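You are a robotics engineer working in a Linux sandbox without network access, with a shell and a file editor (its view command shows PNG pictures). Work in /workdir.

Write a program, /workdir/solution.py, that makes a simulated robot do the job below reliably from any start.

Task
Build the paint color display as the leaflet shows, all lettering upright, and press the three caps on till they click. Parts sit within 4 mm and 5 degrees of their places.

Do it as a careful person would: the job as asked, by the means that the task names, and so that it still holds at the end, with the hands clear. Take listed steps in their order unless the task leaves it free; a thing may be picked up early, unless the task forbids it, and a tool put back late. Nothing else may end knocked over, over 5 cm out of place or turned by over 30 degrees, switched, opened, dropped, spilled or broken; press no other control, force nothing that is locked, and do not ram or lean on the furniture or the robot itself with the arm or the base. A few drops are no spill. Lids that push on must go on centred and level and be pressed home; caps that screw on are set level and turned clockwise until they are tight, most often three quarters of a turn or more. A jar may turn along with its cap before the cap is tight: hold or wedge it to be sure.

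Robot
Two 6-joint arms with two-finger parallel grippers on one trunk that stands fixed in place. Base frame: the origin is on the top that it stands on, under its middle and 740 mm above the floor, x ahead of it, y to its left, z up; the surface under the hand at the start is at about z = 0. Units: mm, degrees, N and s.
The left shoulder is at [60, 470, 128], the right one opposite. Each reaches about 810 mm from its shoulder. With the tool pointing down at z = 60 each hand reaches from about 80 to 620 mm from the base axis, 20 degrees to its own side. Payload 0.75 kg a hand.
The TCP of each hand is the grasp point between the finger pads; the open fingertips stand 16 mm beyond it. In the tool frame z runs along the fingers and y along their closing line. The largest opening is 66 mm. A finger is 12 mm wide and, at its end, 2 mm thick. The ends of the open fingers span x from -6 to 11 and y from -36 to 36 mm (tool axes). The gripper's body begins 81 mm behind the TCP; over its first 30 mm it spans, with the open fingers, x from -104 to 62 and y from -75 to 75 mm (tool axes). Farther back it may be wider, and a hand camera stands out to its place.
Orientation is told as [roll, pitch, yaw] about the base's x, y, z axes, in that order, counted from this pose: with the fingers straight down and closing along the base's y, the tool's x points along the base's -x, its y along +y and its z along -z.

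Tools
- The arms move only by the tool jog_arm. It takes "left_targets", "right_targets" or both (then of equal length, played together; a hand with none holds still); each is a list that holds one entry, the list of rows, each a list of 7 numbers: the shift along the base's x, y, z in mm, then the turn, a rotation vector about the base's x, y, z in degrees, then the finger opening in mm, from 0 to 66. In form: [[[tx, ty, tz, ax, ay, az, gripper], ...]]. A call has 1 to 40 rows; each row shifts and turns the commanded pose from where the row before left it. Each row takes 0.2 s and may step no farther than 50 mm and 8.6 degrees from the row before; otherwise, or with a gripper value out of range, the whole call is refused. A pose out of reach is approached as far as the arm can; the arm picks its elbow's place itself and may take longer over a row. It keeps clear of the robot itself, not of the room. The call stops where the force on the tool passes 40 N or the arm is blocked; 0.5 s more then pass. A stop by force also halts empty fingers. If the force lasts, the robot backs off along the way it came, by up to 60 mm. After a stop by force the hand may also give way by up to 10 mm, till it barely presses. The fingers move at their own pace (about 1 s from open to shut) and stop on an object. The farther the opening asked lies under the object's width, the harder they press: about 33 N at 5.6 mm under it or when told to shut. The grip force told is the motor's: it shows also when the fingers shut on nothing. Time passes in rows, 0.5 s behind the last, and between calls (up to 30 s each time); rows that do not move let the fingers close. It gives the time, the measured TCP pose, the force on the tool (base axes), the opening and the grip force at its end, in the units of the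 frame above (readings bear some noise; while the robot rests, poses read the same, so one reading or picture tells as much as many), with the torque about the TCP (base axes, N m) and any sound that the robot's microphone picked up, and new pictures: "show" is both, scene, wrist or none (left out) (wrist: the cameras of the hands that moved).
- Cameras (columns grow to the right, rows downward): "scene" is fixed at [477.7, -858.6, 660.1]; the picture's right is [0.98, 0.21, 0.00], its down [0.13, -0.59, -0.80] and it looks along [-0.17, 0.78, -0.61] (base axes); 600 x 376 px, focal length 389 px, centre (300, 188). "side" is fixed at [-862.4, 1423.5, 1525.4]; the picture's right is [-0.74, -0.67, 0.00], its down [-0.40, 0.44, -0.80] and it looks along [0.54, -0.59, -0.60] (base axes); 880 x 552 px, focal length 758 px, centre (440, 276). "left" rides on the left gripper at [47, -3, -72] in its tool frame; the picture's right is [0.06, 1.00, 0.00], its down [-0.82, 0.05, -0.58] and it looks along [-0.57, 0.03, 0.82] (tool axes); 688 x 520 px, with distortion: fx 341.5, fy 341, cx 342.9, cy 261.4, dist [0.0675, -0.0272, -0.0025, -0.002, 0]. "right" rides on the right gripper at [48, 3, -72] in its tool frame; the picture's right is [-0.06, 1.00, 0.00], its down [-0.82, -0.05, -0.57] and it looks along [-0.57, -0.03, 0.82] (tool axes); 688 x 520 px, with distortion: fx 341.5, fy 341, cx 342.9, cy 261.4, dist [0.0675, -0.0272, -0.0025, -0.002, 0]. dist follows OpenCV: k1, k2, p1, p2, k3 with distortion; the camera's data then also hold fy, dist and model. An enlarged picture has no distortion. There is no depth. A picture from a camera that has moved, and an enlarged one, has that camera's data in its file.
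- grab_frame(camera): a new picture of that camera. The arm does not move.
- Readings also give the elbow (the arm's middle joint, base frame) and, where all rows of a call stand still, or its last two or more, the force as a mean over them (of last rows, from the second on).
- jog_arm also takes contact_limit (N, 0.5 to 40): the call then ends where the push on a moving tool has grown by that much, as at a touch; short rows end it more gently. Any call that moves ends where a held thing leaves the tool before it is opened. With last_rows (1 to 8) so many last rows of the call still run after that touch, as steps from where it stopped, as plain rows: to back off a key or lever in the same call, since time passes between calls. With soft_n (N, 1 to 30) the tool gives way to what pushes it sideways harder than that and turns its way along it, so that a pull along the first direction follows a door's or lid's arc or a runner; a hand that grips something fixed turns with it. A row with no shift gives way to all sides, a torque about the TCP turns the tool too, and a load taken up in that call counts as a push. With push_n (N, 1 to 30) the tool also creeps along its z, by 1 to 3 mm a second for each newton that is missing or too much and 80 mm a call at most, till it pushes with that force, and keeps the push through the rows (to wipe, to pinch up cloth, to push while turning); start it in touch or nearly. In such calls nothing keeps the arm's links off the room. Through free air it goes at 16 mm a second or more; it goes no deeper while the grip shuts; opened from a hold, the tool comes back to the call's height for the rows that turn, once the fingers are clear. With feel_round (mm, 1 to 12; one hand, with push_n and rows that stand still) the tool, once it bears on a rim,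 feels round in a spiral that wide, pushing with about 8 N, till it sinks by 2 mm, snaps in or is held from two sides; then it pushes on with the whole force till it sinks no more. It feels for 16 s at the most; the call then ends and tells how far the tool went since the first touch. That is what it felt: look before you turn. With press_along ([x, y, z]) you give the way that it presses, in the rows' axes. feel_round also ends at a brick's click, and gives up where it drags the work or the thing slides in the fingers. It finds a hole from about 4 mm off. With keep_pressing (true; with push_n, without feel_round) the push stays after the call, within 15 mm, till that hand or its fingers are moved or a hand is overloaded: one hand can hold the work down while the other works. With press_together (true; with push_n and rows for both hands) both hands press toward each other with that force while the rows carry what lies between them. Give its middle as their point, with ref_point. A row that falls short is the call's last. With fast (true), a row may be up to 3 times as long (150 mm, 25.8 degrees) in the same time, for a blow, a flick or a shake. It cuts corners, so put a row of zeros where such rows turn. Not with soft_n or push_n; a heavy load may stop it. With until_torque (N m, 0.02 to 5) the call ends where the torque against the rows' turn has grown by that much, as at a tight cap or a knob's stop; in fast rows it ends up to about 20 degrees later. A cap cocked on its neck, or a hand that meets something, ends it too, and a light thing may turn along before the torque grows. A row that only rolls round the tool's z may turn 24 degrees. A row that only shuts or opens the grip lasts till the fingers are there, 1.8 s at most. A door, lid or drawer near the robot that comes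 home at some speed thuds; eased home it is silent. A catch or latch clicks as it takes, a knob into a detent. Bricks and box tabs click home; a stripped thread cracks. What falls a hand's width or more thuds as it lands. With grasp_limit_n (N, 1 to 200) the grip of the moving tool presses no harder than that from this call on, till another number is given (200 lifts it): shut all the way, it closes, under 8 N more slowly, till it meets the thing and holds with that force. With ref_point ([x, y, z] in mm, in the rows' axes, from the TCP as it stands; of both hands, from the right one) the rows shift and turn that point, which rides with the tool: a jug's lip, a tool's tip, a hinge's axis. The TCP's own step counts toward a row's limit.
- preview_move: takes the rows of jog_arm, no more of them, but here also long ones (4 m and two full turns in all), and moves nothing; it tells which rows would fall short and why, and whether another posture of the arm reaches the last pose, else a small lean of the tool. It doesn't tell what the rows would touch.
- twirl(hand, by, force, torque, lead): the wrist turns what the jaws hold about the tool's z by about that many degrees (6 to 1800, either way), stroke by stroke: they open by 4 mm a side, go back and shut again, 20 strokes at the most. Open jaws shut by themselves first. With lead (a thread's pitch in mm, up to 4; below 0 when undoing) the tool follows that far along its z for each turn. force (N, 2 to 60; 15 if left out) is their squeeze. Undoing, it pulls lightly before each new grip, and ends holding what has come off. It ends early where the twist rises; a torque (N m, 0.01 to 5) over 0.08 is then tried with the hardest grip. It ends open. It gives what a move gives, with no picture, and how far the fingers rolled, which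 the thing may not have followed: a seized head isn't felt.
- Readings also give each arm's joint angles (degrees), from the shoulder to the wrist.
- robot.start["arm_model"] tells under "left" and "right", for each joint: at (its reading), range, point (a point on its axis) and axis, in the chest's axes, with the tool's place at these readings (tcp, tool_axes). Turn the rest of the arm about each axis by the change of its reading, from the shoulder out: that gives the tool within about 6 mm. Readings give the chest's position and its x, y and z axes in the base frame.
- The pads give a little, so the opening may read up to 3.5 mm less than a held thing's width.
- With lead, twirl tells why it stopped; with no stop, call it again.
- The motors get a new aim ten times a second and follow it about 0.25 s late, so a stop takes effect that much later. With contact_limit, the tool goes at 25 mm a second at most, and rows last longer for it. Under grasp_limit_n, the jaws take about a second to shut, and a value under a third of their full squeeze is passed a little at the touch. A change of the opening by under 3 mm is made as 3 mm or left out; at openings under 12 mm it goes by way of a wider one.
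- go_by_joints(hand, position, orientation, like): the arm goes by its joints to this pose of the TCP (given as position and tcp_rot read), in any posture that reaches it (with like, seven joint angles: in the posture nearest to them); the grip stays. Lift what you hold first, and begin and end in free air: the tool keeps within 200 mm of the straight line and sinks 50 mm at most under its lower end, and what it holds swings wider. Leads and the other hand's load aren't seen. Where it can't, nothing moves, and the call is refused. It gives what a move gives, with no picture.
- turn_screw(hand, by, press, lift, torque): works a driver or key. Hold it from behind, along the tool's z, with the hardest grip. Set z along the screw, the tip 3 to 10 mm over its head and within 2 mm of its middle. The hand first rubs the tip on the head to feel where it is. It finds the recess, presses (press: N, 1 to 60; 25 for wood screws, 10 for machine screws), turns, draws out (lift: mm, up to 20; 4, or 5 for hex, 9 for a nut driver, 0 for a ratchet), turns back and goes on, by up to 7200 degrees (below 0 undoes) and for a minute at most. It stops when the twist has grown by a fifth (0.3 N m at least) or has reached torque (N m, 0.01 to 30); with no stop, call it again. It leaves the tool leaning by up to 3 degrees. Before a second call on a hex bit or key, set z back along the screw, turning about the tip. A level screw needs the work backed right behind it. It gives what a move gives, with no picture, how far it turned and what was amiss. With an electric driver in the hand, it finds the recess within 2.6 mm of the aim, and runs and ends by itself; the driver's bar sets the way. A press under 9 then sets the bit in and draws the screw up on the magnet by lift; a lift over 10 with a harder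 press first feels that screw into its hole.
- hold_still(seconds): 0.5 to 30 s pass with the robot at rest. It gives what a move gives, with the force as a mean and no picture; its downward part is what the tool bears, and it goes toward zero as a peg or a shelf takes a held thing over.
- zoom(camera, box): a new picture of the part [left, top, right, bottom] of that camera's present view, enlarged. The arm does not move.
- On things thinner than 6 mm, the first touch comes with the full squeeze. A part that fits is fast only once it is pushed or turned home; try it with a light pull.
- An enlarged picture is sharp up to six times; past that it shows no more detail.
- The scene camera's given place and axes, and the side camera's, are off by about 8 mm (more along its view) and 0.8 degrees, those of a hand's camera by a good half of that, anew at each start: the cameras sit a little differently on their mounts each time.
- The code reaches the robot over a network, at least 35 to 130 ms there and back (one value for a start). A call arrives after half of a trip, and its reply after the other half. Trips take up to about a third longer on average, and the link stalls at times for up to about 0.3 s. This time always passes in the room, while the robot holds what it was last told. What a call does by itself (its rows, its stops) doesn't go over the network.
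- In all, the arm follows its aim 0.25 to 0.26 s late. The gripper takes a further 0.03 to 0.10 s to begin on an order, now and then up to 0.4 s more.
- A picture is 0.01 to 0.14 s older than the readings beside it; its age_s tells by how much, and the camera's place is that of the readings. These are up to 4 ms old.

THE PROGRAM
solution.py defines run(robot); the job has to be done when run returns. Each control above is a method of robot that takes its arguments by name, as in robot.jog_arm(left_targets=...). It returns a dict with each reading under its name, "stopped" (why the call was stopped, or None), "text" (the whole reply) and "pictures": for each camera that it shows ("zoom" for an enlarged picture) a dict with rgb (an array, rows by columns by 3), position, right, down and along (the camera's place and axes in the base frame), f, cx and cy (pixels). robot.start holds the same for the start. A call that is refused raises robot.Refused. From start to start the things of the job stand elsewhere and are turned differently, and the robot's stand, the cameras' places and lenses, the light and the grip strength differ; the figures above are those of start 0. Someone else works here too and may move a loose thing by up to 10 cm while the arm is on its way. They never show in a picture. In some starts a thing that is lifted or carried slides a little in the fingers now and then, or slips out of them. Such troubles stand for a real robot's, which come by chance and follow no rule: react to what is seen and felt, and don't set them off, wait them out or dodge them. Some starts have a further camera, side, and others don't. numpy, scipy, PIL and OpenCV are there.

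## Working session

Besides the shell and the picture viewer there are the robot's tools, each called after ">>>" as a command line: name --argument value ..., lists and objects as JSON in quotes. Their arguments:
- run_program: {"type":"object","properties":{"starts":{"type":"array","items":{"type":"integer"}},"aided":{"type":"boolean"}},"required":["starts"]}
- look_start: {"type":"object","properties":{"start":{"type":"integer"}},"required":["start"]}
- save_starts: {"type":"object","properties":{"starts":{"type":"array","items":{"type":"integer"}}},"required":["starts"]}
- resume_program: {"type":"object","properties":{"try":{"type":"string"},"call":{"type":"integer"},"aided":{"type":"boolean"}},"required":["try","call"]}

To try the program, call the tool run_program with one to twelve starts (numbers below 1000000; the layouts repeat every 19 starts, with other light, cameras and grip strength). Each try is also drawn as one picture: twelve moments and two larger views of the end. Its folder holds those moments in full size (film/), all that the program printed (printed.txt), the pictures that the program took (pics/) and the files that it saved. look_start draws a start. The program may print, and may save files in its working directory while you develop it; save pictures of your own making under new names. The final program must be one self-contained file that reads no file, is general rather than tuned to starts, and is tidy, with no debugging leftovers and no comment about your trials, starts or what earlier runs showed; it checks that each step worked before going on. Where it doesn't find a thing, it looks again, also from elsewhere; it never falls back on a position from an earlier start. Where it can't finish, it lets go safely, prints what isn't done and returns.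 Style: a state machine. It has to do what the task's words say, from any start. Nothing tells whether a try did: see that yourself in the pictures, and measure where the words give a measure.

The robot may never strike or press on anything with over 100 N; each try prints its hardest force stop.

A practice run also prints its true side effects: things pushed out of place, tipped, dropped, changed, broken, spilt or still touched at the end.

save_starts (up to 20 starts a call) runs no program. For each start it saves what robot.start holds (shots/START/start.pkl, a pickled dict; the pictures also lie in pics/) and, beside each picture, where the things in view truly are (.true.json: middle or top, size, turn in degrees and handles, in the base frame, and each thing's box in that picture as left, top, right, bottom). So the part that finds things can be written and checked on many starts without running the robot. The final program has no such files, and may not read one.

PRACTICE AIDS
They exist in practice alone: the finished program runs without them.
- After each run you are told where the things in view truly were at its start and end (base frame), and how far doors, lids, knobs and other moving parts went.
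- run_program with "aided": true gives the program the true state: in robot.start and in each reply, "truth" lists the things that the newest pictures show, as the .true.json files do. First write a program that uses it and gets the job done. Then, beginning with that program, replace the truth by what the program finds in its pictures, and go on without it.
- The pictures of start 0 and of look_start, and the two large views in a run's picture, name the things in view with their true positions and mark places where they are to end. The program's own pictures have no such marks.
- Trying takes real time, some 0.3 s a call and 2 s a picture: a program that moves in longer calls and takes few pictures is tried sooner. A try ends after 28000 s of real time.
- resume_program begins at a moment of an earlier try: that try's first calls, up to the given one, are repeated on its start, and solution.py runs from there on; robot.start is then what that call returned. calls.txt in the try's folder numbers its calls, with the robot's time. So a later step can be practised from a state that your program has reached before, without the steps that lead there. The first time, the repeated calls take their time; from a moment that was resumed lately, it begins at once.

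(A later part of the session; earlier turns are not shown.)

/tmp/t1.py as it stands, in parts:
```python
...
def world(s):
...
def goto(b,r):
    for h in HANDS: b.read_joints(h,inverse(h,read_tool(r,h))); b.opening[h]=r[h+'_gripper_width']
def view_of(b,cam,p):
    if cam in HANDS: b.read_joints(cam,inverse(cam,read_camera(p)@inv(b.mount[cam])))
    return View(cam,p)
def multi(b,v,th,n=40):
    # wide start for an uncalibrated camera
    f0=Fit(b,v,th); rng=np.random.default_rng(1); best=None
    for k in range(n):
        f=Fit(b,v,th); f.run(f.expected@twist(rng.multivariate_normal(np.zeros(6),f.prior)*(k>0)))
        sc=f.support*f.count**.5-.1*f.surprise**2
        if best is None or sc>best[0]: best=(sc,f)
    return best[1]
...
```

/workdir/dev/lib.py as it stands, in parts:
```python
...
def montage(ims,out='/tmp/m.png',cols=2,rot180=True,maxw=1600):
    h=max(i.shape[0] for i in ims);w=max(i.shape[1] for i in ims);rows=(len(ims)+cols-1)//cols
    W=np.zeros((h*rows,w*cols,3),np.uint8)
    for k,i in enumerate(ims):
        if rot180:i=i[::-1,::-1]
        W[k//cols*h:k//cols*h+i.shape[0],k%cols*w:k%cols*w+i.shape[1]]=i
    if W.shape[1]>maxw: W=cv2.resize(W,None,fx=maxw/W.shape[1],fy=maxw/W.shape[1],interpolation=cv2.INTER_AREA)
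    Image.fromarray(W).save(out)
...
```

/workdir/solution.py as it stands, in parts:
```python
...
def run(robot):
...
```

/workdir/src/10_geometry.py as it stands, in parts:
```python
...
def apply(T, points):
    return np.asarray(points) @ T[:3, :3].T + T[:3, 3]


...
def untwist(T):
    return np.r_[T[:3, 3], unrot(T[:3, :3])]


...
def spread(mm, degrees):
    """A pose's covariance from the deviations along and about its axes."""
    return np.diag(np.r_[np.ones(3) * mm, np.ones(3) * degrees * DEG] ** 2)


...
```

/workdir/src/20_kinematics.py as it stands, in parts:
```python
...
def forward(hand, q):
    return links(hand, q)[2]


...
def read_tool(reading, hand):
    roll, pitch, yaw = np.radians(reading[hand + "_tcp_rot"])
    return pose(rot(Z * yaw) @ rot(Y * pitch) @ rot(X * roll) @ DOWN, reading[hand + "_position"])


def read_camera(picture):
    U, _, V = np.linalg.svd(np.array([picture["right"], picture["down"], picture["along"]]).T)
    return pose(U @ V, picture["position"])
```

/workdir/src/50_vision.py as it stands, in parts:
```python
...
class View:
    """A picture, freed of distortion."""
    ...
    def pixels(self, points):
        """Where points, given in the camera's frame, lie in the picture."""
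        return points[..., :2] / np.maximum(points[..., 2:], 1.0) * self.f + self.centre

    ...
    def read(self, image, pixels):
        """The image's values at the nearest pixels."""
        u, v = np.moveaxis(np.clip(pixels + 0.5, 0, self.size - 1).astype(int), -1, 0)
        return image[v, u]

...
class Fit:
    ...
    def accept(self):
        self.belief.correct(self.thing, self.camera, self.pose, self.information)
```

```bash
cd /workdir; python - <<'E'
import sys; sys.path.insert(0,'dev')
from lib import *
for s in (1,5,104,218):
    L=pickle.load(open(f'/workdir/runs/008_start{s}/survey.pkl','rb'))
    for h in HANDS:
        A=[];B=[];C=[]
        for cam,p,r,t in L:
            if cam==h:
                A.append(untwist(inv(read_tool(r,h))@read_camera(p))*[1,1,1,57.3,57.3,57.3])
                q=np.array(r[h+'_joint angles'])[[0,1,3,4,5,6]]*([-1,1,1,-1,1,-1] if h=='left' else 1)*DEG
                B.append(untwist(inv(forward(h,q))@read_camera(p))*[1,1,1,57.3,57.3,57.3])
                C.append(untwist(inv(forward(h,q))@read_tool(r,h))*[1,1,1,57.3,57.3,57.3])
        print(s,h,np.mean(A,0),np.std(A,0),'|',np.mean(B,0)[:3],np.std(B,0),'|',np.mean(C,0)[:3],np.std(C,0)[:3])
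E
```

```text
1 left [ 47.02  -3.7  -71.52 -28.07 -26.41  83.62] [0.12 0.12 0.13 0.03 0.04 0.03] | [ 46.99  -3.75 -71.35] [0.21 0.21 0.14 0.04 0.04 0.04] | [-0.1  -0.03  0.13] [0.2  0.24 0.2 ]
1 right [ 48.11   2.38 -71.39 -26.85 -28.48  90.19] [0.16 0.16 0.18 0.01 0.03 0.02] | [ 48.05   2.45 -71.08] [0.12 0.18 0.18 0.06 0.05 0.04] | [-0.12  0.01  0.27] [0.17 0.25 0.21]
5 left [ 48.04  -2.25 -71.41 -27.95 -26.35  83.58] [0.22 0.09 0.18 0.04 0.01 0.02] | [ 47.92  -2.33 -71.17] [0.25 0.09 0.2  0.04 0.04 0.04] | [-0.17 -0.03  0.2 ] [0.31 0.16 0.22]
5 right [ 46.94   3.32 -71.57 -26.74 -28.42  90.17] [0.16 0.1  0.17 0.02 0.04 0.04] | [ 47.02   3.29 -71.4 ] [0.21 0.16 0.17 0.05 0.04 0.03] | [-0.04 -0.05  0.09] [0.22 0.22 0.19]
104 left [ 46.78  -2.28 -71.56 -28.08 -26.38  83.66] [0.16 0.08 0.14 0.04 0.03 0.03] | [ 46.78  -2.34 -71.29] [0.11 0.21 0.17 0.03 0.05 0.03] | [-0.07 -0.05  0.22] [0.08 0.22 0.24]
104 right [ 46.85   2.38 -71.41 -26.87 -28.46  90.24] [0.25 0.16 0.13 0.02 0.03 0.04] | [ 46.79   2.48 -71.25] [0.19 0.17 0.27 0.07 0.02 0.03] | [-0.16  0.05  0.1 ] [0.29 0.19 0.23]
218 left [ 48.42  -2.78 -71.27 -28.08 -26.54  83.56] [0.17 0.13 0.23 0.04 0.05 0.03] | [ 48.32  -2.91 -71.06] [0.14 0.14 0.25 0.02 0.05 0.04] | [-0.15 -0.1   0.16] [0.14 0.14 0.35]
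218 right [ 47.47   3.57 -71.36 -26.86 -28.64  90.11] [0.15 0.13 0.1  0.03 0.04 0.03] | [ 47.5    3.61 -71.3 ] [0.2  0.14 0.13 0.03 0.04 0.03] | [-0.07  0.02 -0.  ] [0.17 0.15 0.18]
```

View /tmp/m.png

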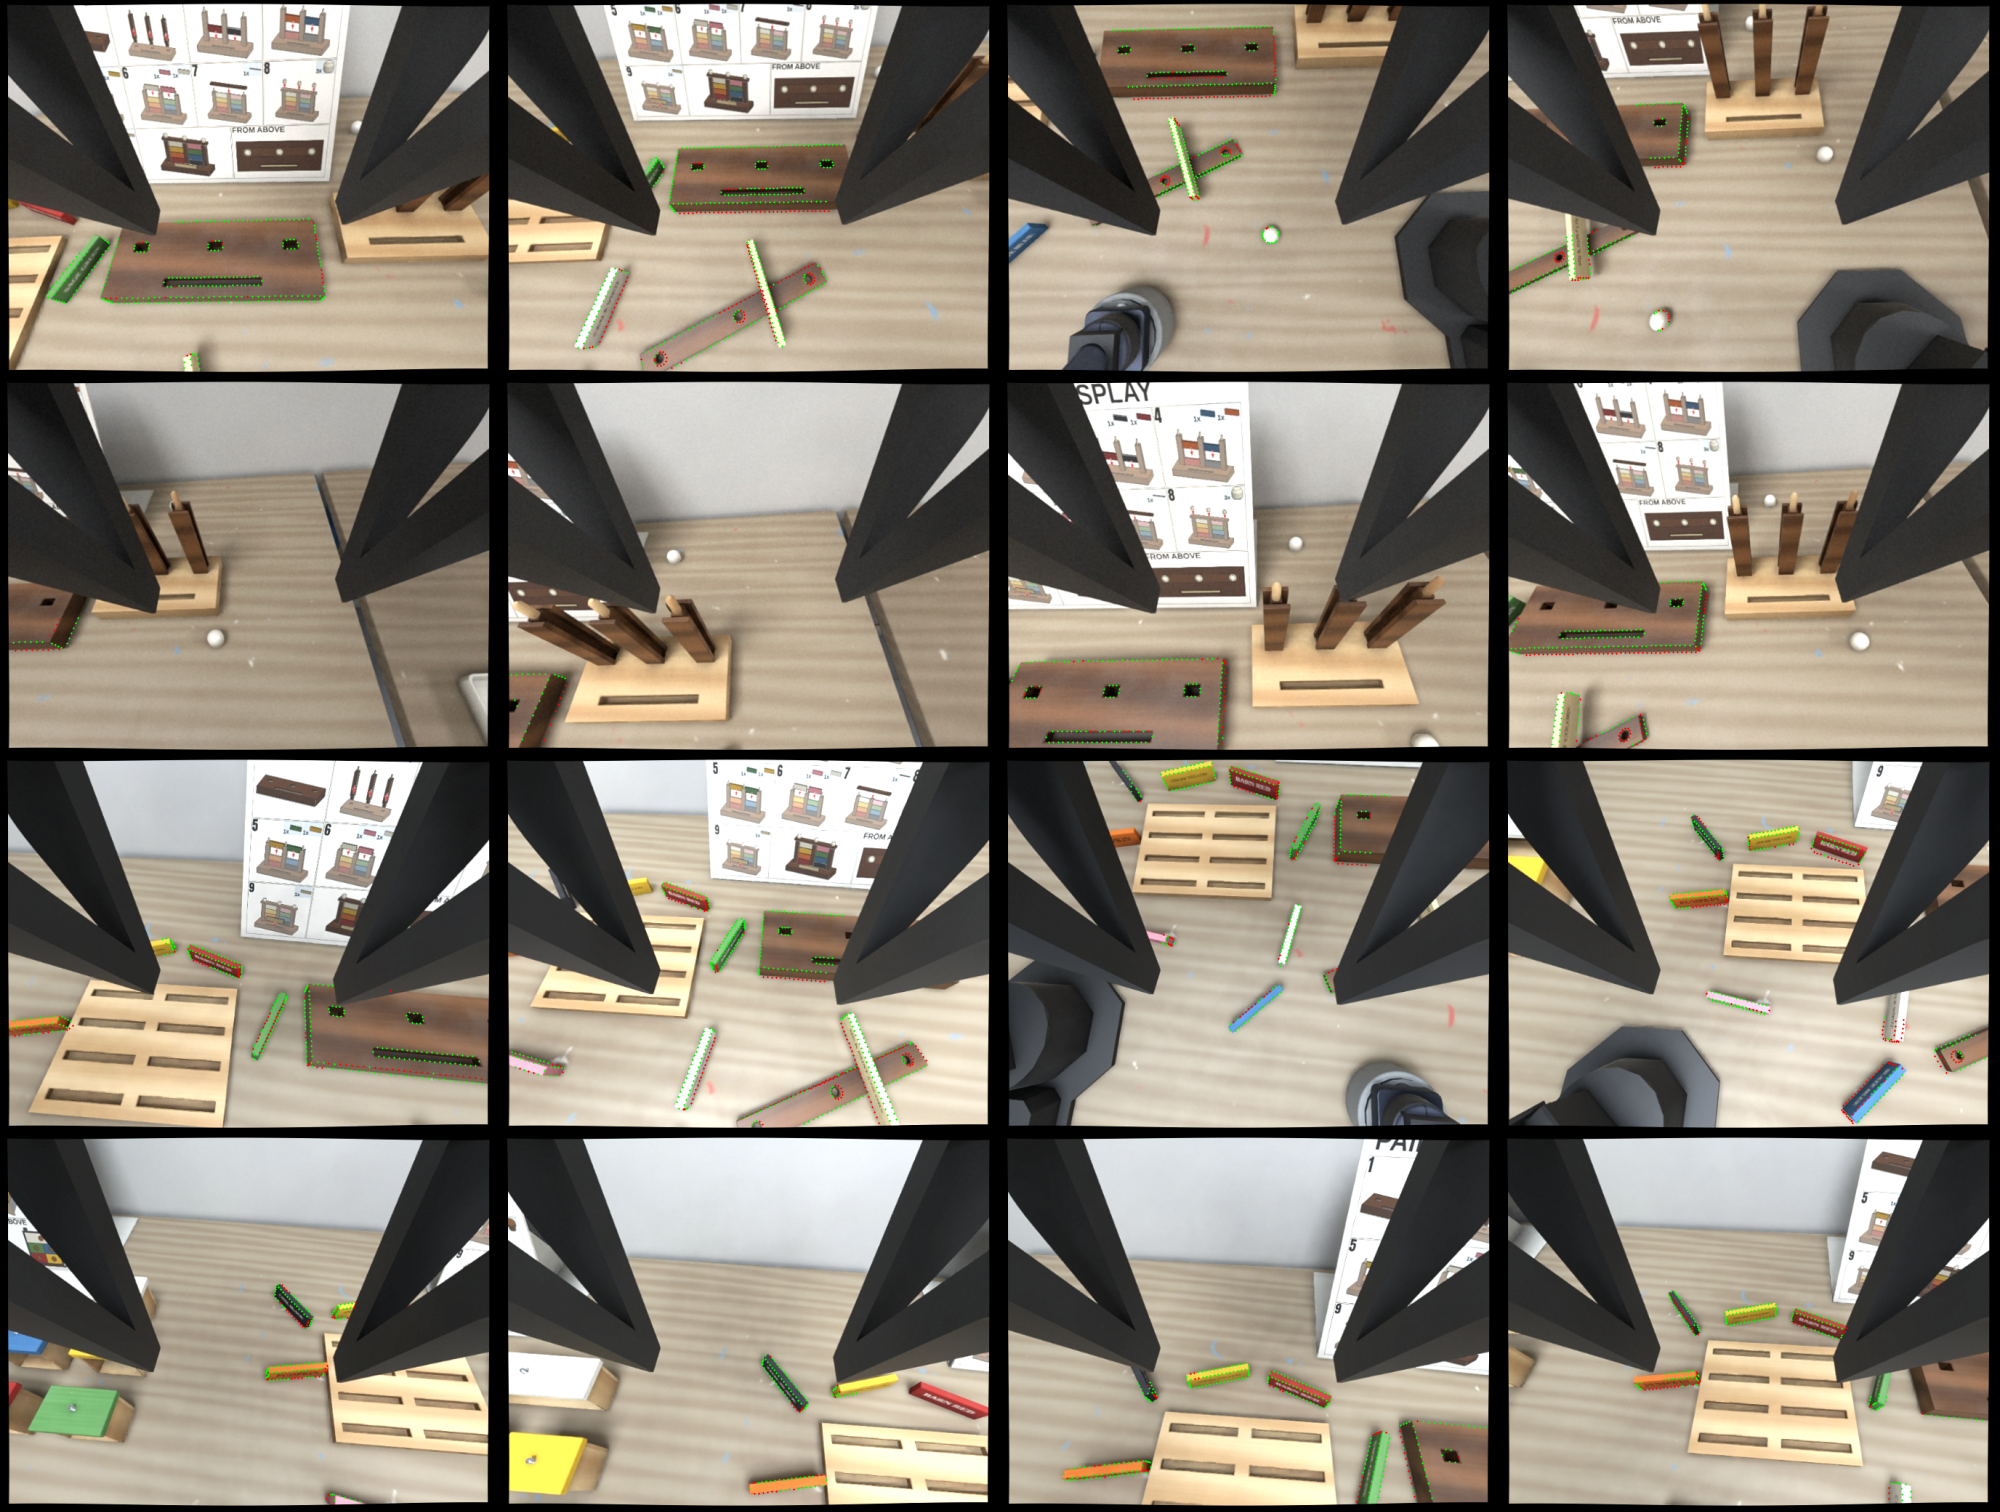

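```bash
cd /workdir; cat > /tmp/t2.py <<'E'
import sys; sys.path.insert(0,'/tmp')
from t1 import *
ims=[]
for s in (1,5,6,8,13,15,16,104,218):
  b=world(s); L=pickle.load(open(f'/workdir/runs/008_start{s}/survey.pkl','rb'))
  for i,(cam,p,r,t) in enumerate(L):
    goto(b,r); v=view_of(b,cam,p)
    for th in sorted(b.things,key=lambda t:t.kind!='plinth'):
        if th.kind=='post': continue
        f=multi(b,v,th) if i in(0,8) and th.kind=='plinth' else Fit(b,v,th)
        if not f.count: f.run()
        if f.count>=10 and f.support>.5 and f.surprise<5: f.accept()
  pickle.dump(dict(error=b.error,cam={h:b.camera[h].local for h in b.camera},base={h:b.base[h].local for h in HANDS}),open(f'/tmp/cal{s}.pkl','wb'))
  for h,i in (('right',4),('left',12)):
    print(s,h,b.error[h][0]/DEG,b.error[h][1,1:5]/DEG,untwist(inv(b.mount[h])@b.camera[h].local)*[1,1,1,57,57,57],np.sqrt(np.diag(b.P[b.camera[h].index,b.camera[h].index]))[:3])
    v=View(h,L[i][1]); im=np.clip(v.rgb*2.,0,255).astype(np.uint8)
    for M,col in((b.camera[h].local,(0,255,0)),(b.mount[h],(255,0,0))):
        for y in(-33,33):
            u=v.pixels(apply(inv(M),[[-2,y,16],[8,y,16]])).round().astype(int); cv2.line(im,tuple(u[0]),tuple(u[1]),col,1)
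    ims.append(im[150:290,170:520])
montage(ims,cols=4,maxw=2000)
E
python /tmp/t2.py
```

```text
1 right [-0.61 -0.24  0.31  2.31 -0.28 -0.59] [0.   0.02 0.02 0.03] [-1.51  2.76  3.77 -0.13  0.07  0.03] [1.55 1.47 2.16]
1 left [-0.32 -0.16 -0.04  1.15 -3.88 -3.45] [ 0.17  0.03 -0.18 -0.07] [ 4.05 -7.07 -2.65  0.84 -0.03 -0.48] [1.33 1.13 1.7 ]
5 right [ 0.42 -0.11  0.05 -0.88 -0.69  2.52] [ 0.03 -0.02 -0.03  0.09] [ 6.39 -1.76  4.37 -0.12 -0.18 -0.09] [1.31 1.25 1.82]
5 left [-0.35  0.62  0.09  1.88  1.7  -2.18] [-0.24  0.02  0.1  -0.07] [-0.92  5.15  7.5  -0.15  0.14  0.01] [1.33 1.27 1.87]
6 right [-0.66  0.03  0.35  2.5  -1.36 -1.76] [ 0.01 -0.   -0.2  -0.06] [-3.68 -2.16  1.74  0.2  -0.14 -0.08] [1.5  1.35 1.96]
6 left [ 0.18  0.92 -0.58 -0.48  1.42 -0.41] [-0.29  0.03 -0.06  0.01] [ 0.85  5.56  5.07 -0.02 -0.14 -0.17] [1.29 1.11 1.72]
8 right [-1.13  0.02 -0.24  3.13 -0.55 -1.77] [-0.36  0.01  0.03  0.02] [ 0.89 -0.66 -1.07  0.6  -0.11 -0.15] [1.65 1.65 2.29]
8 left [-1.25  0.71 -2.04  3.16  2.71  0.49] [-0.41 -0.06 -0.    0.15] [ 2.51  1.88  2.24  0.92 -0.48 -0.47] [1.34 1.29 2.12]
13 right [-0.85  0.23 -0.18  2.25  2.42 -1.53] [ 0.07  0.   -0.1  -0.1 ] [-4.56  6.77  7.67  0.06 -0.15 -0.06] [1.6  1.53 1.86]
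13 left [ 0.59 -0.37 -0.26 -2.35  0.34  3.01] [ 0.1   0.02  0.07 -0.01] [  1.45   0.96 -10.24  -0.18  -0.27  -0.16] [1.39 1.28 1.87]
15 right [-0.12  0.21 -0.16  0.14 -0.21 -0.12] [ 0.01 -0.01 -0.04 -0.1 ] [ 2.54  2.8  -0.47  0.46 -0.46 -0.37] [1.32 1.34 1.81]
15 left [-0.8   0.61  0.11  2.01 -1.45 -2.97] [-0.01  0.05 -0.1  -0.04] [-2.88  0.06  0.32 -0.01 -0.26 -0.21] [1.3  1.2  1.81]
16 right [ 0.51 -0.21  0.62 -1.68 -1.54 -0.92] [ 0.11  0.03 -0.09 -0.02] [ 3.26 -2.63 -0.41 -0.09 -0.3  -0.21] [1.49 1.47 2.03]
16 left [-1.53 -0.55  0.59  4.69 -1.52 -4.62] [ 0.25 -0.04 -0.13 -0.06] [ 1.2  -0.93  6.95  0.26  0.54  0.17] [1.25 1.15 1.7 ]
104 right [-1.42 -0.73 -0.88  3.64  3.72 -1.09] [ 0.26 -0.02  0.11 -0.03] [-1.91  6.81 -1.03  0.01 -0.27 -0.14] [1.55 1.51 1.96]
104 left [-0.68 -0.11 -0.27  1.68 -0.87 -0.71] [-0.01 -0.02 -0.01  0.07] [ 0.3   1.55 -4.8   0.52 -0.26 -0.28] [1.25 1.15 1.66]
218 right [-1.37  0.08 -0.94  3.75  3.09 -0.46] [ 0.28 -0.04  0.05 -0.09] [-1.46  4.83  4.39  0.66  0.21  0.15] [1.57 1.52 1.98]
218 left [-0.69 -0.26 -0.06  1.73 -1.1  -0.9 ] [ 0.14  0.   -0.09  0.01] [ 1.67 -0.01 -5.22  0.04  0.01 -0.08] [1.29 1.21 1.8 ]
```

View /tmp/m.png

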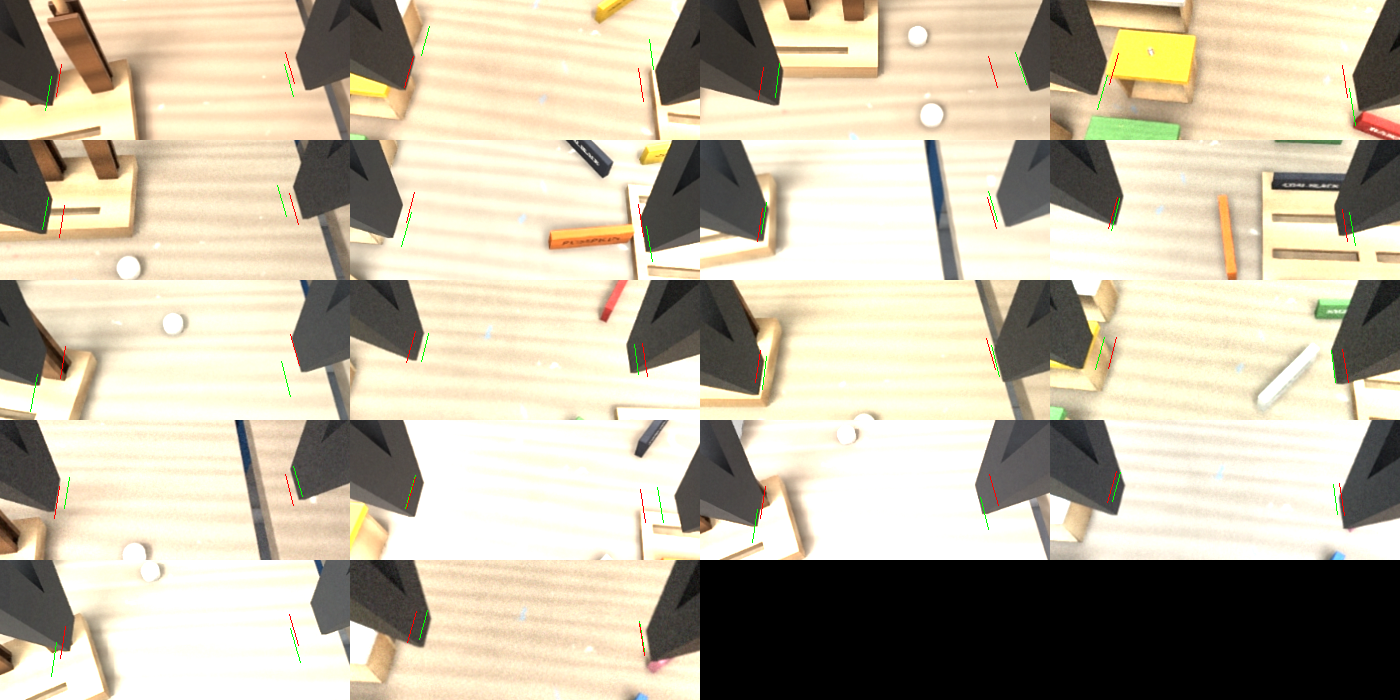

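```bash
cd /workdir; cat > /tmp/v.py <<'E'
import sys; sys.path.insert(0,'/workdir/dev')
from lib import *
L=pickle.load(open('/workdir/runs/006_start0/log.pkl','rb'))
P=[e for e in L if e[0]=='pic']
for i,e in enumerate(P): print(i,e[1],e[2],e[3],e[4]['f'],e[6]['left_gripper_width'],e[6]['right_gripper_width'])
montage([np.clip(np.sqrt(View(e[1],e[4]).rgb/255)*290-20,0,255).astype(np.uint8) for e in P],'/tmp/m.png',cols=5,maxw=2000)
E
python /tmp/v.py
```

```text
0 left None  341.5 66.0 66.0
1 left [np.float64(182.42720223463363), np.float64(173.09128683399086), np.float64(420.02720223463365), np.float64(353.09128683399086)]  983.5 66.0 66.0
2 left None  341.5 66.0 66.0
3 left [np.float64(236.79860600010312), np.float64(166.38881098060727), np.float64(500.7986060001031), np.float64(366.3888109806073)]  884.4 66.0 66.0
4 left None  341.5 66.0 66.0
5 left [np.float64(201.10655414325856), np.float64(160.4300807808831), np.float64(465.10655414325856), np.float64(360.4300807808831)]  884.8 66.0 66.0
6 left None  341.5 66.0 66.0
7 left [np.float64(278.89037593275185), np.float64(127.74458712841368), np.float64(542.8903759327518), np.float64(327.7445871284137)]  888.7 66.0 66.0
8 left None  341.5 66.0 66.0
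9 left [np.float64(202.41036188057615), np.float64(175.56578718278195), np.float64(598.4103618805761), np.float64(475.56578718278195)]  595.1 66.0 66.0
10 left None  341.5 66.0 0.0
11 left [np.float64(202.90261036323773), np.float64(176.57518006638855), np.float64(598.9026103632377), np.float64(476.57518006638855)]  595.1 66.0 0.0
12 left None  341.5 66.0 66.0
13 left [np.float64(203.7042662354072), np.float64(177.9988280779528), np.float64(599.7042662354072), np.float64(477.9988280779528)]  595.1 66.0 66.0
14 left None  341.5 66.0 0.0
15 left [np.float64(203.98890335894674), np.float64(178.67279217253673), np.float64(599.9889033589468), np.float64(478.67279217253673)]  595.2 66.0 0.0
16 left None  341.5 66.0 65.6
17 left [np.float64(204.13575490522487), np.float64(179.20443912585193), np.float64(600.1357549052249), np.float64(479.20443912585193)]  595.2 66.0 65.6
18 left None  341.5 66.0 0.0
19 left [np.float64(204.23060761382266), np.float64(179.58733164720445), np.float64(600.2306076138227), np.float64(479.58733164720445)]  595.2 66.0 0.0
20 right None  341.5 66.0 0.0
21 right None  341.5 66.0 10.0
22 right None  341.5 66.0 24.0
23 right None  341.5 66.0 40.0
```

View /tmp/m.png

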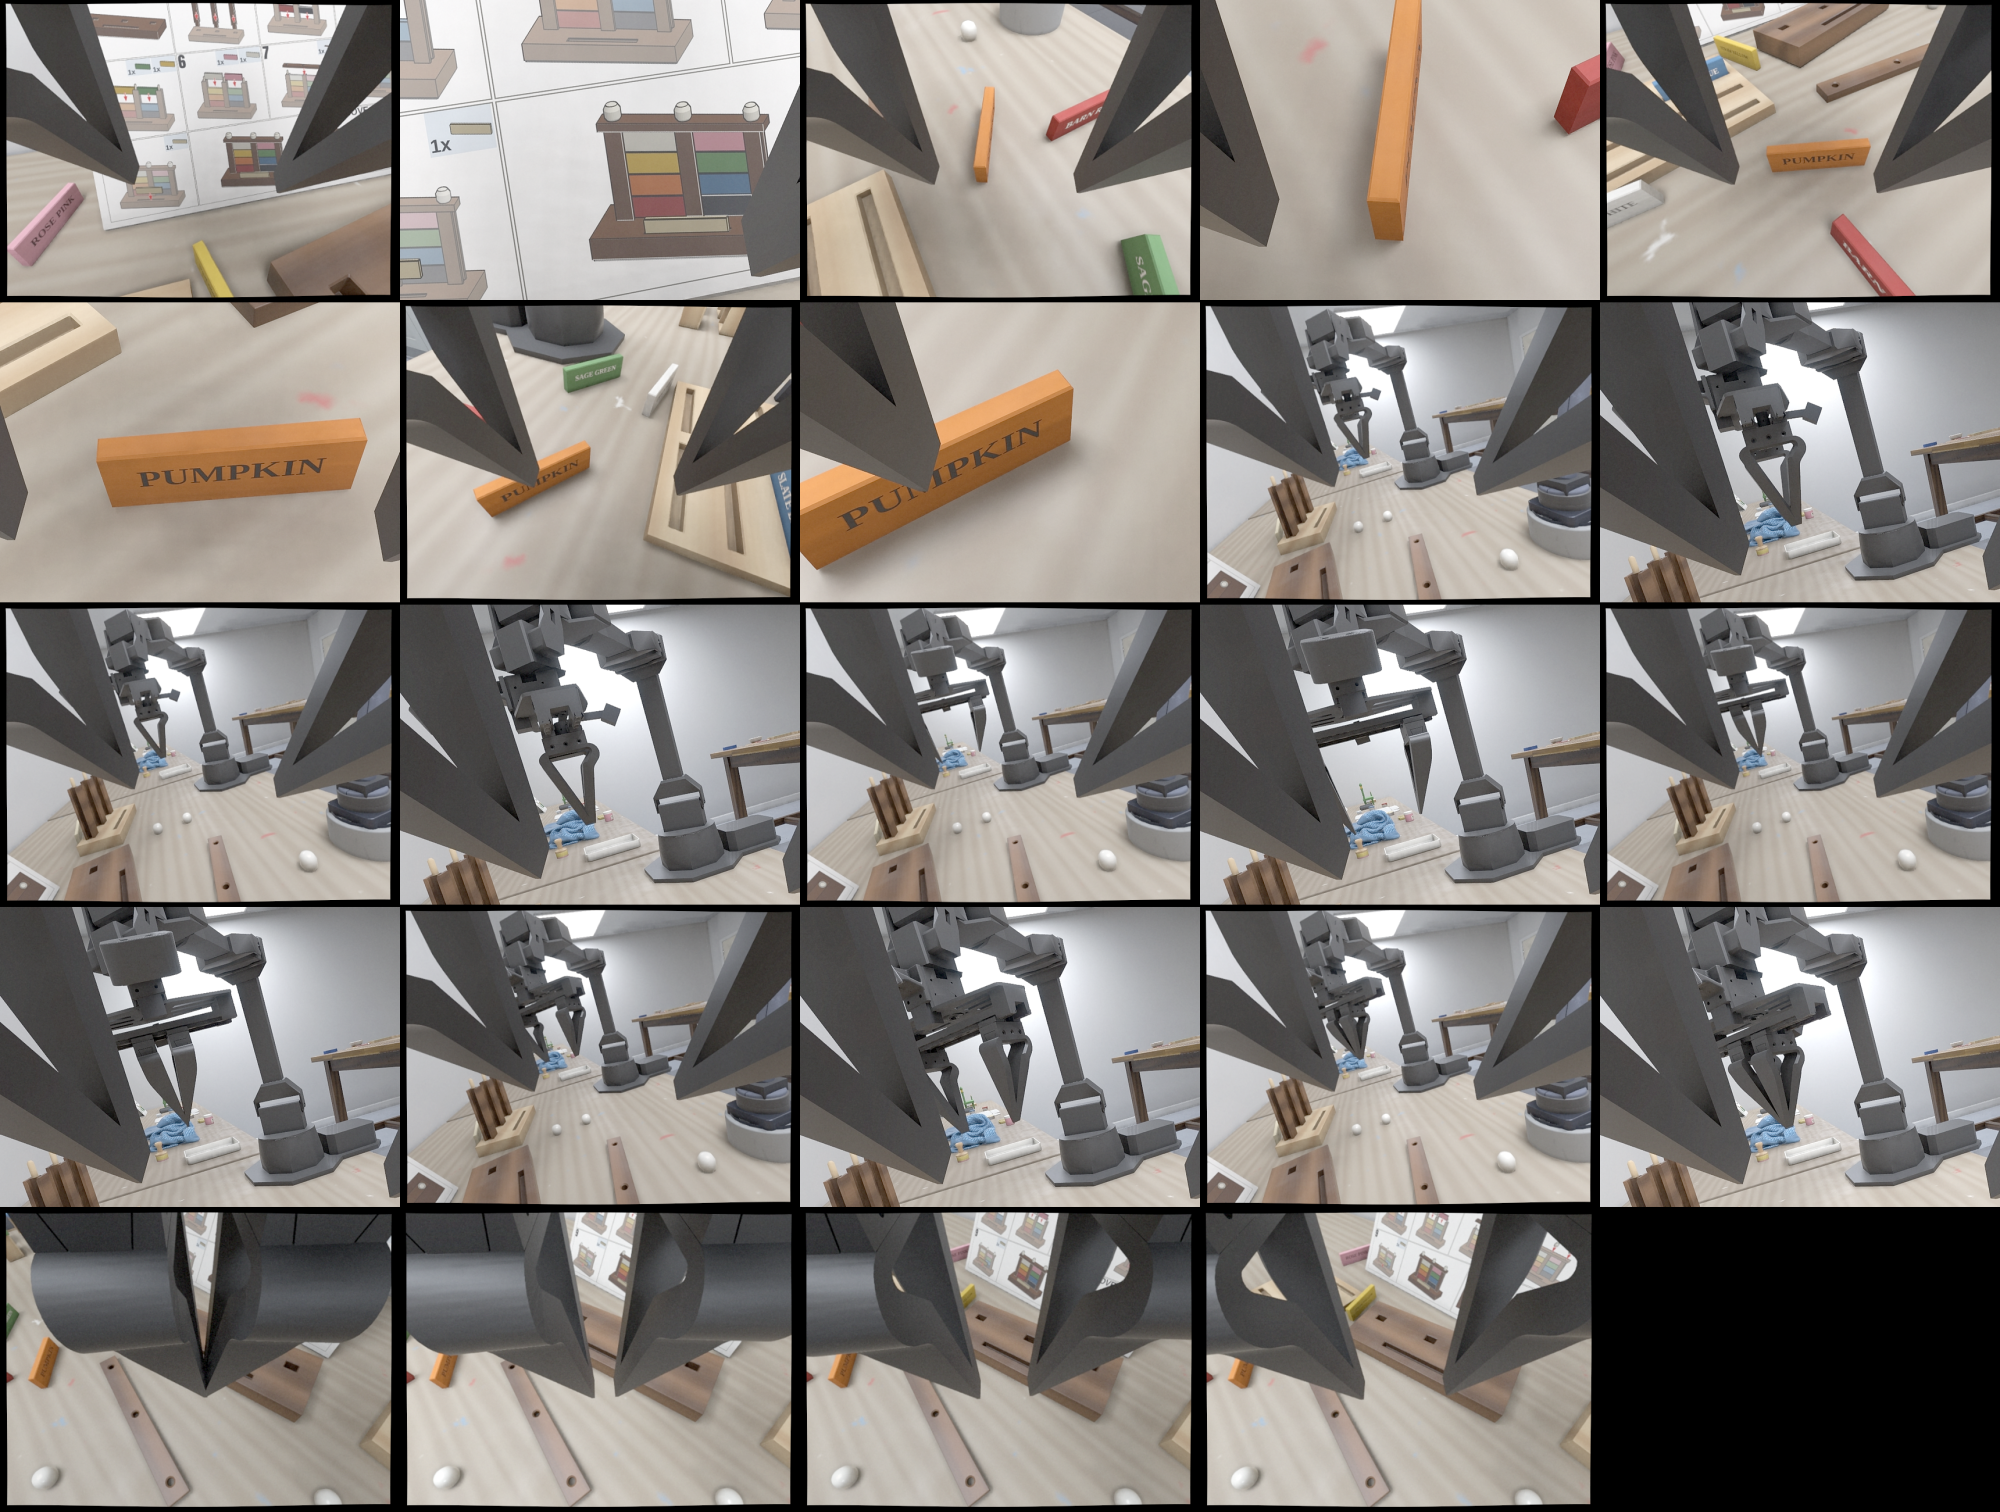

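```bash
cd /workdir; cat > /tmp/t3.py <<'E'
import sys; sys.path.insert(0,'/tmp')
from t1 import *
res={}
for s in (0,19,38):
  b=world(s); b.things=[t for t in b.things]; pl=[t for t in b.things if t.kind=='plinth'][0]
  L=[e for e in pickle.load(open(f'/workdir/runs/005_start{s}/log.pkl','rb')) if e[0]=='pic']
  seen=set(); S=[]; M={}
  for e in L:
    cam,p,r=e[1],e[4],e[6]
    goto(b,r); v=view_of(b,cam,p)
    f=multi(b,v,pl) if cam not in seen else Fit(b,v,pl); seen.add(cam)
    if not f.count: f.run()
    if f.count>=10 and f.support>.45:
        f.accept(); S.append((f.surprise,f.support,f.count,*untwist(inv(f.expected)@f.pose)[:3]))
        if e[2] is None:
          for k in set(f.edge): 
            m=(f.edge==k)&(abs(f.miss)<2.5)
            if m.sum()>=3: M.setdefault(k,[]).append(np.median(f.miss[m]*np.sign(f.J[m][:,:3]@(pl.shape.edges[k][6:9]+pl.shape.edges[k][9:12] if k<12 else Y+X))/np.linalg.norm(f.J[m,:3],axis=1)))
    else: print('rej',cam,f.count,f.support)
  S=np.array(S); print(s,len(S),'surprise',np.percentile(S[:,0],[10,50,90,100]),'support',np.percentile(S[:,1],[0,10,50,90]),'innov mm',np.sqrt((S[10:,3:]**2).mean(0)))
  for h in HANDS:
    print(s,h,b.error[h][0]/DEG,b.error[h][1,1:5]/DEG,untwist(inv(b.mount[h])@b.camera[h].local)*[1,1,1,57,57,57],np.sqrt(np.diag(b.P[b.camera[h].index,b.camera[h].index]))*[1,1,1,57,57,57],untwist(b.base[h].local)[:3]-SHOULDER[h])
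    res[s,h]=(b.camera[h].local,b.P[b.camera[h].index,b.camera[h].index])
  if s==0:
    for k in sorted(M): print(k,pl.shape.edges[k][:6],len(M[k]),np.round(np.mean(M[k]),2),np.round(np.std(M[k]),2))
pickle.dump(res,open('/tmp/mounts.pkl','wb'))
E
python /tmp/t3.py
```

```text
rej left 196 0.21220015249002155
rej left 217 0.3935447610061677
rej left 219 0.19617308260728658
0 69 surprise [0.46 0.76 1.6  2.66] support [0.51 0.6  0.66 0.77] innov mm [1.24 3.62 1.36]
0 left [-1.24  0.8  -0.75  4.5   1.38  2.81] [ 0.    0.24 -0.07  0.2 ] [1.95 0.24 2.39 0.01 0.11 0.14] [0.56 0.57 0.58 0.08 0.29 0.4 ] [ 1.56 -2.56  1.06]
0 right [-0.15 -0.75  0.39  1.44 -1.02 -2.03] [ 0.26  0.07  0.18 -0.02] [ 0.84  0.74 -3.04 -0.12  0.56  0.32] [0.58 0.62 0.62 0.07 0.29 0.4 ] [-0.22 -0.41  0.65]
0 [-135.  -50.  -17.  135.  -50.  -17.] 45 -0.86 0.92
1 [-135.  -50.   17.  135.  -50.   17.] 61 -0.0 0.18
2 [-135.   50.  -17.  135.   50.  -17.] 2 -0.84 0.02
3 [-135.   50.   17.  135.   50.   17.] 61 0.05 0.14
4 [-135.  -50.  -17. -135.   50.  -17.] 12 -0.53 0.31
5 [135. -50. -17. 135.  50. -17.] 2 0.6 1.01
6 [-135.  -50.   17. -135.   50.   17.] 55 0.12 0.25
7 [135. -50.  17. 135.  50.  17.] 56 0.05 0.17
8 [-135.  -50.  -17. -135.  -50.   17.] 34 -0.05 0.18
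9 [-135.   50.  -17. -135.   50.   17.] 14 0.0 0.08
10 [135. -50. -17. 135. -50.  17.] 33 -0.06 0.22
11 [135.  50. -17. 135.  50.  17.] 3 0.11 0.08
12 [-109.7    7.5   16.5  -90.3    7.5   16.5] 56 0.26 0.18
13 [-90.3   7.5  16.5 -90.3  20.5  16.5] 15 -0.42 0.35
14 [ -90.3   20.5   16.5 -109.7   20.5   16.5] 56 -0.5 0.29
15 [-109.7   20.5   16.5 -109.7    7.5   16.5] 12 0.43 0.19
16 [-9.7  7.5 16.5  9.7  7.5 16.5] 61 0.17 0.2
17 [ 9.7  7.5 16.5  9.7 20.5 16.5] 15 -0.47 0.19
18 [ 9.7 20.5 16.5 -9.7 20.5 16.5] 61 -0.54 0.27
19 [-9.7 20.5 16.5 -9.7  7.5 16.5] 15 0.46 0.16
20 [ 90.3   7.5  16.5 109.7   7.5  16.5] 53 0.13 0.19
21 [109.7   7.5  16.5 109.7  20.5  16.5] 12 -0.45 0.27
22 [109.7  20.5  16.5  90.3  20.5  16.5] 54 -0.54 0.24
23 [90.3 20.5 16.5 90.3  7.5 16.5] 14 0.55 0.19
24 [-61.  -37.   16.5  61.  -37.   16.5] 61 -0.02 0.43
26 [ 61.  -27.   16.5 -61.  -27.   16.5] 61 -0.48 0.42
rej left 230 0.25654120937625724
rej left 196 0.14329483830425177
19 70 surprise [0.56 1.03 1.95 3.39] support [0.48 0.55 0.62 0.78] innov mm [1.16 2.69 1.83]
19 left [-1.3   0.83 -0.82  4.5   1.32  2.37] [-0.08  0.25 -0.06  0.31] [-0.94  0.84 -4.51 -0.03 -0.22 -0.06] [0.58 0.58 0.59 0.08 0.29 0.4 ] [ 1.89 -2.23  0.85]
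19 right [-0.15 -0.31  0.13  1.4  -0.86 -1.48] [ 0.05  0.16  0.18 -0.1 ] [-5.07  1.4  15.08  0.6  -0.01  0.03] [0.52 0.61 0.63 0.07 0.28 0.4 ] [ 0.36 -0.6   0.36]
38 72 surprise [0.46 0.87 1.89 5.59] support [0.48 0.56 0.65 0.75] innov mm [1.37 2.72 1.56]
38 left [-1.13  0.77 -0.73  4.46  1.58  2.54] [ 0.27 -0.13 -0.18  0.03] [-5.56 -1.64  0.23  0.27 -0.09  0.11] [0.56 0.55 0.59 0.08 0.29 0.4 ] [ 1.32 -0.98  1.06]
38 right [-0.2  -0.61  0.23  1.38 -0.94 -1.49] [ 0.27  0.09  0.15 -0.1 ] [ 0.27 -0.38  0.63 -0.59  0.13  0.03] [0.57 0.61 0.61 0.07 0.29 0.4 ] [ 0.25 -1.07  0.22]
```

```bash
cd /workdir; cat > /tmp/t4.py <<'E'
import sys; sys.path.insert(0,'/tmp')
from t1 import *
from scipy.optimize import least_squares
mounts=pickle.load(open('/tmp/mounts.pkl','rb'))
obs=[] # key,width,view list
def add(key,w,ps):
    vs=[View(key[1],p) for p in ps]; v=vs[0]
    g=np.percentile(np.array([x.tones.mean(2) for x in vs]),60,axis=0)
    obs.append((key,w,v,g))
prior={}
for s in (0,19,38):
  L=[e for e in pickle.load(open(f'/workdir/runs/005_start{s}/log.pkl','rb')) if e[0]=='pic' and e[2] is None]
  for h in HANDS: add((s,h),66,[e[4] for e in L if e[1]==h][::2]); prior[s,h]=mounts[s,h]
P=[e for e in pickle.load(open('/workdir/runs/006_start0/log.pkl','rb')) if e[0]=='pic']
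for e in P[21:24]: add((0,'right'),e[6]['right_gripper_width'],[e[4]])
for s in (1,5,6,8,13,15,16,104,218):
  L=pickle.load(open(f'/workdir/runs/008_start{s}/survey.pkl','rb')); c=pickle.load(open(f'/tmp/cal{s}.pkl','rb'))
  for h in HANDS: add((s,h),66,[p for cam,p,r,t in L if cam==h]); prior[s,h]=(c['cam'][h],spread([2.5,2.5,3],.5))
# contour points
data=[];ims=[]
for key,w,v,g in obs:
    bg=np.median(g[330:,250:450]) if w==66 else np.median(g[:120,100:600]); fg=np.percentile(g[250:400],15)
    thr=(bg+fg)/2 if w==66 else fg+.3*(bg-fg)
    from skimage import measure
    cs=np.vstack([c[:,::-1] for c in measure.find_contours(g,thr) if len(c)>60])
    cs=cs[v.read(v.valid,cs)]
    data.append((key,w,v,cs))
pickle.dump((data,prior),open('/tmp/fing.pkl','wb'))
for key,w,v,cs in data[:12]:
    im=np.clip(v.rgb*2.,0,255).astype(np.uint8); u=cs.round().astype(int); im[u[:,1],u[:,0]]=(255,0,0); ims.append(im)
montage(ims,cols=4,maxw=2000,rot180=False)
E
python -c "import skimage" || sed -i 's/    from skimage import measure//; s/    cs=np.vstack(\[c\[:,::-1\].*/    a,b_=g[:,:-1]-thr,g[:,1:]-thr; yy,xx=np.nonzero(a*b_<0); c1=np.c_[xx+a[yy,xx]\/(a-b_)[yy,xx],yy]; a,b_=g[:-1]-thr,g[1:]-thr; yy,xx=np.nonzero(a*b_<0); cs=np.vstack([c1,np.c_[xx,yy+a[yy,xx]\/(a-b_)[yy,xx]]])/' /tmp/t4.py; python /tmp/t4.py
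```

```text
Traceback (most recent call last):
  File "<string>", line 1, in <module>
    import skimage
ModuleNotFoundError: No module named 'skimage'
```

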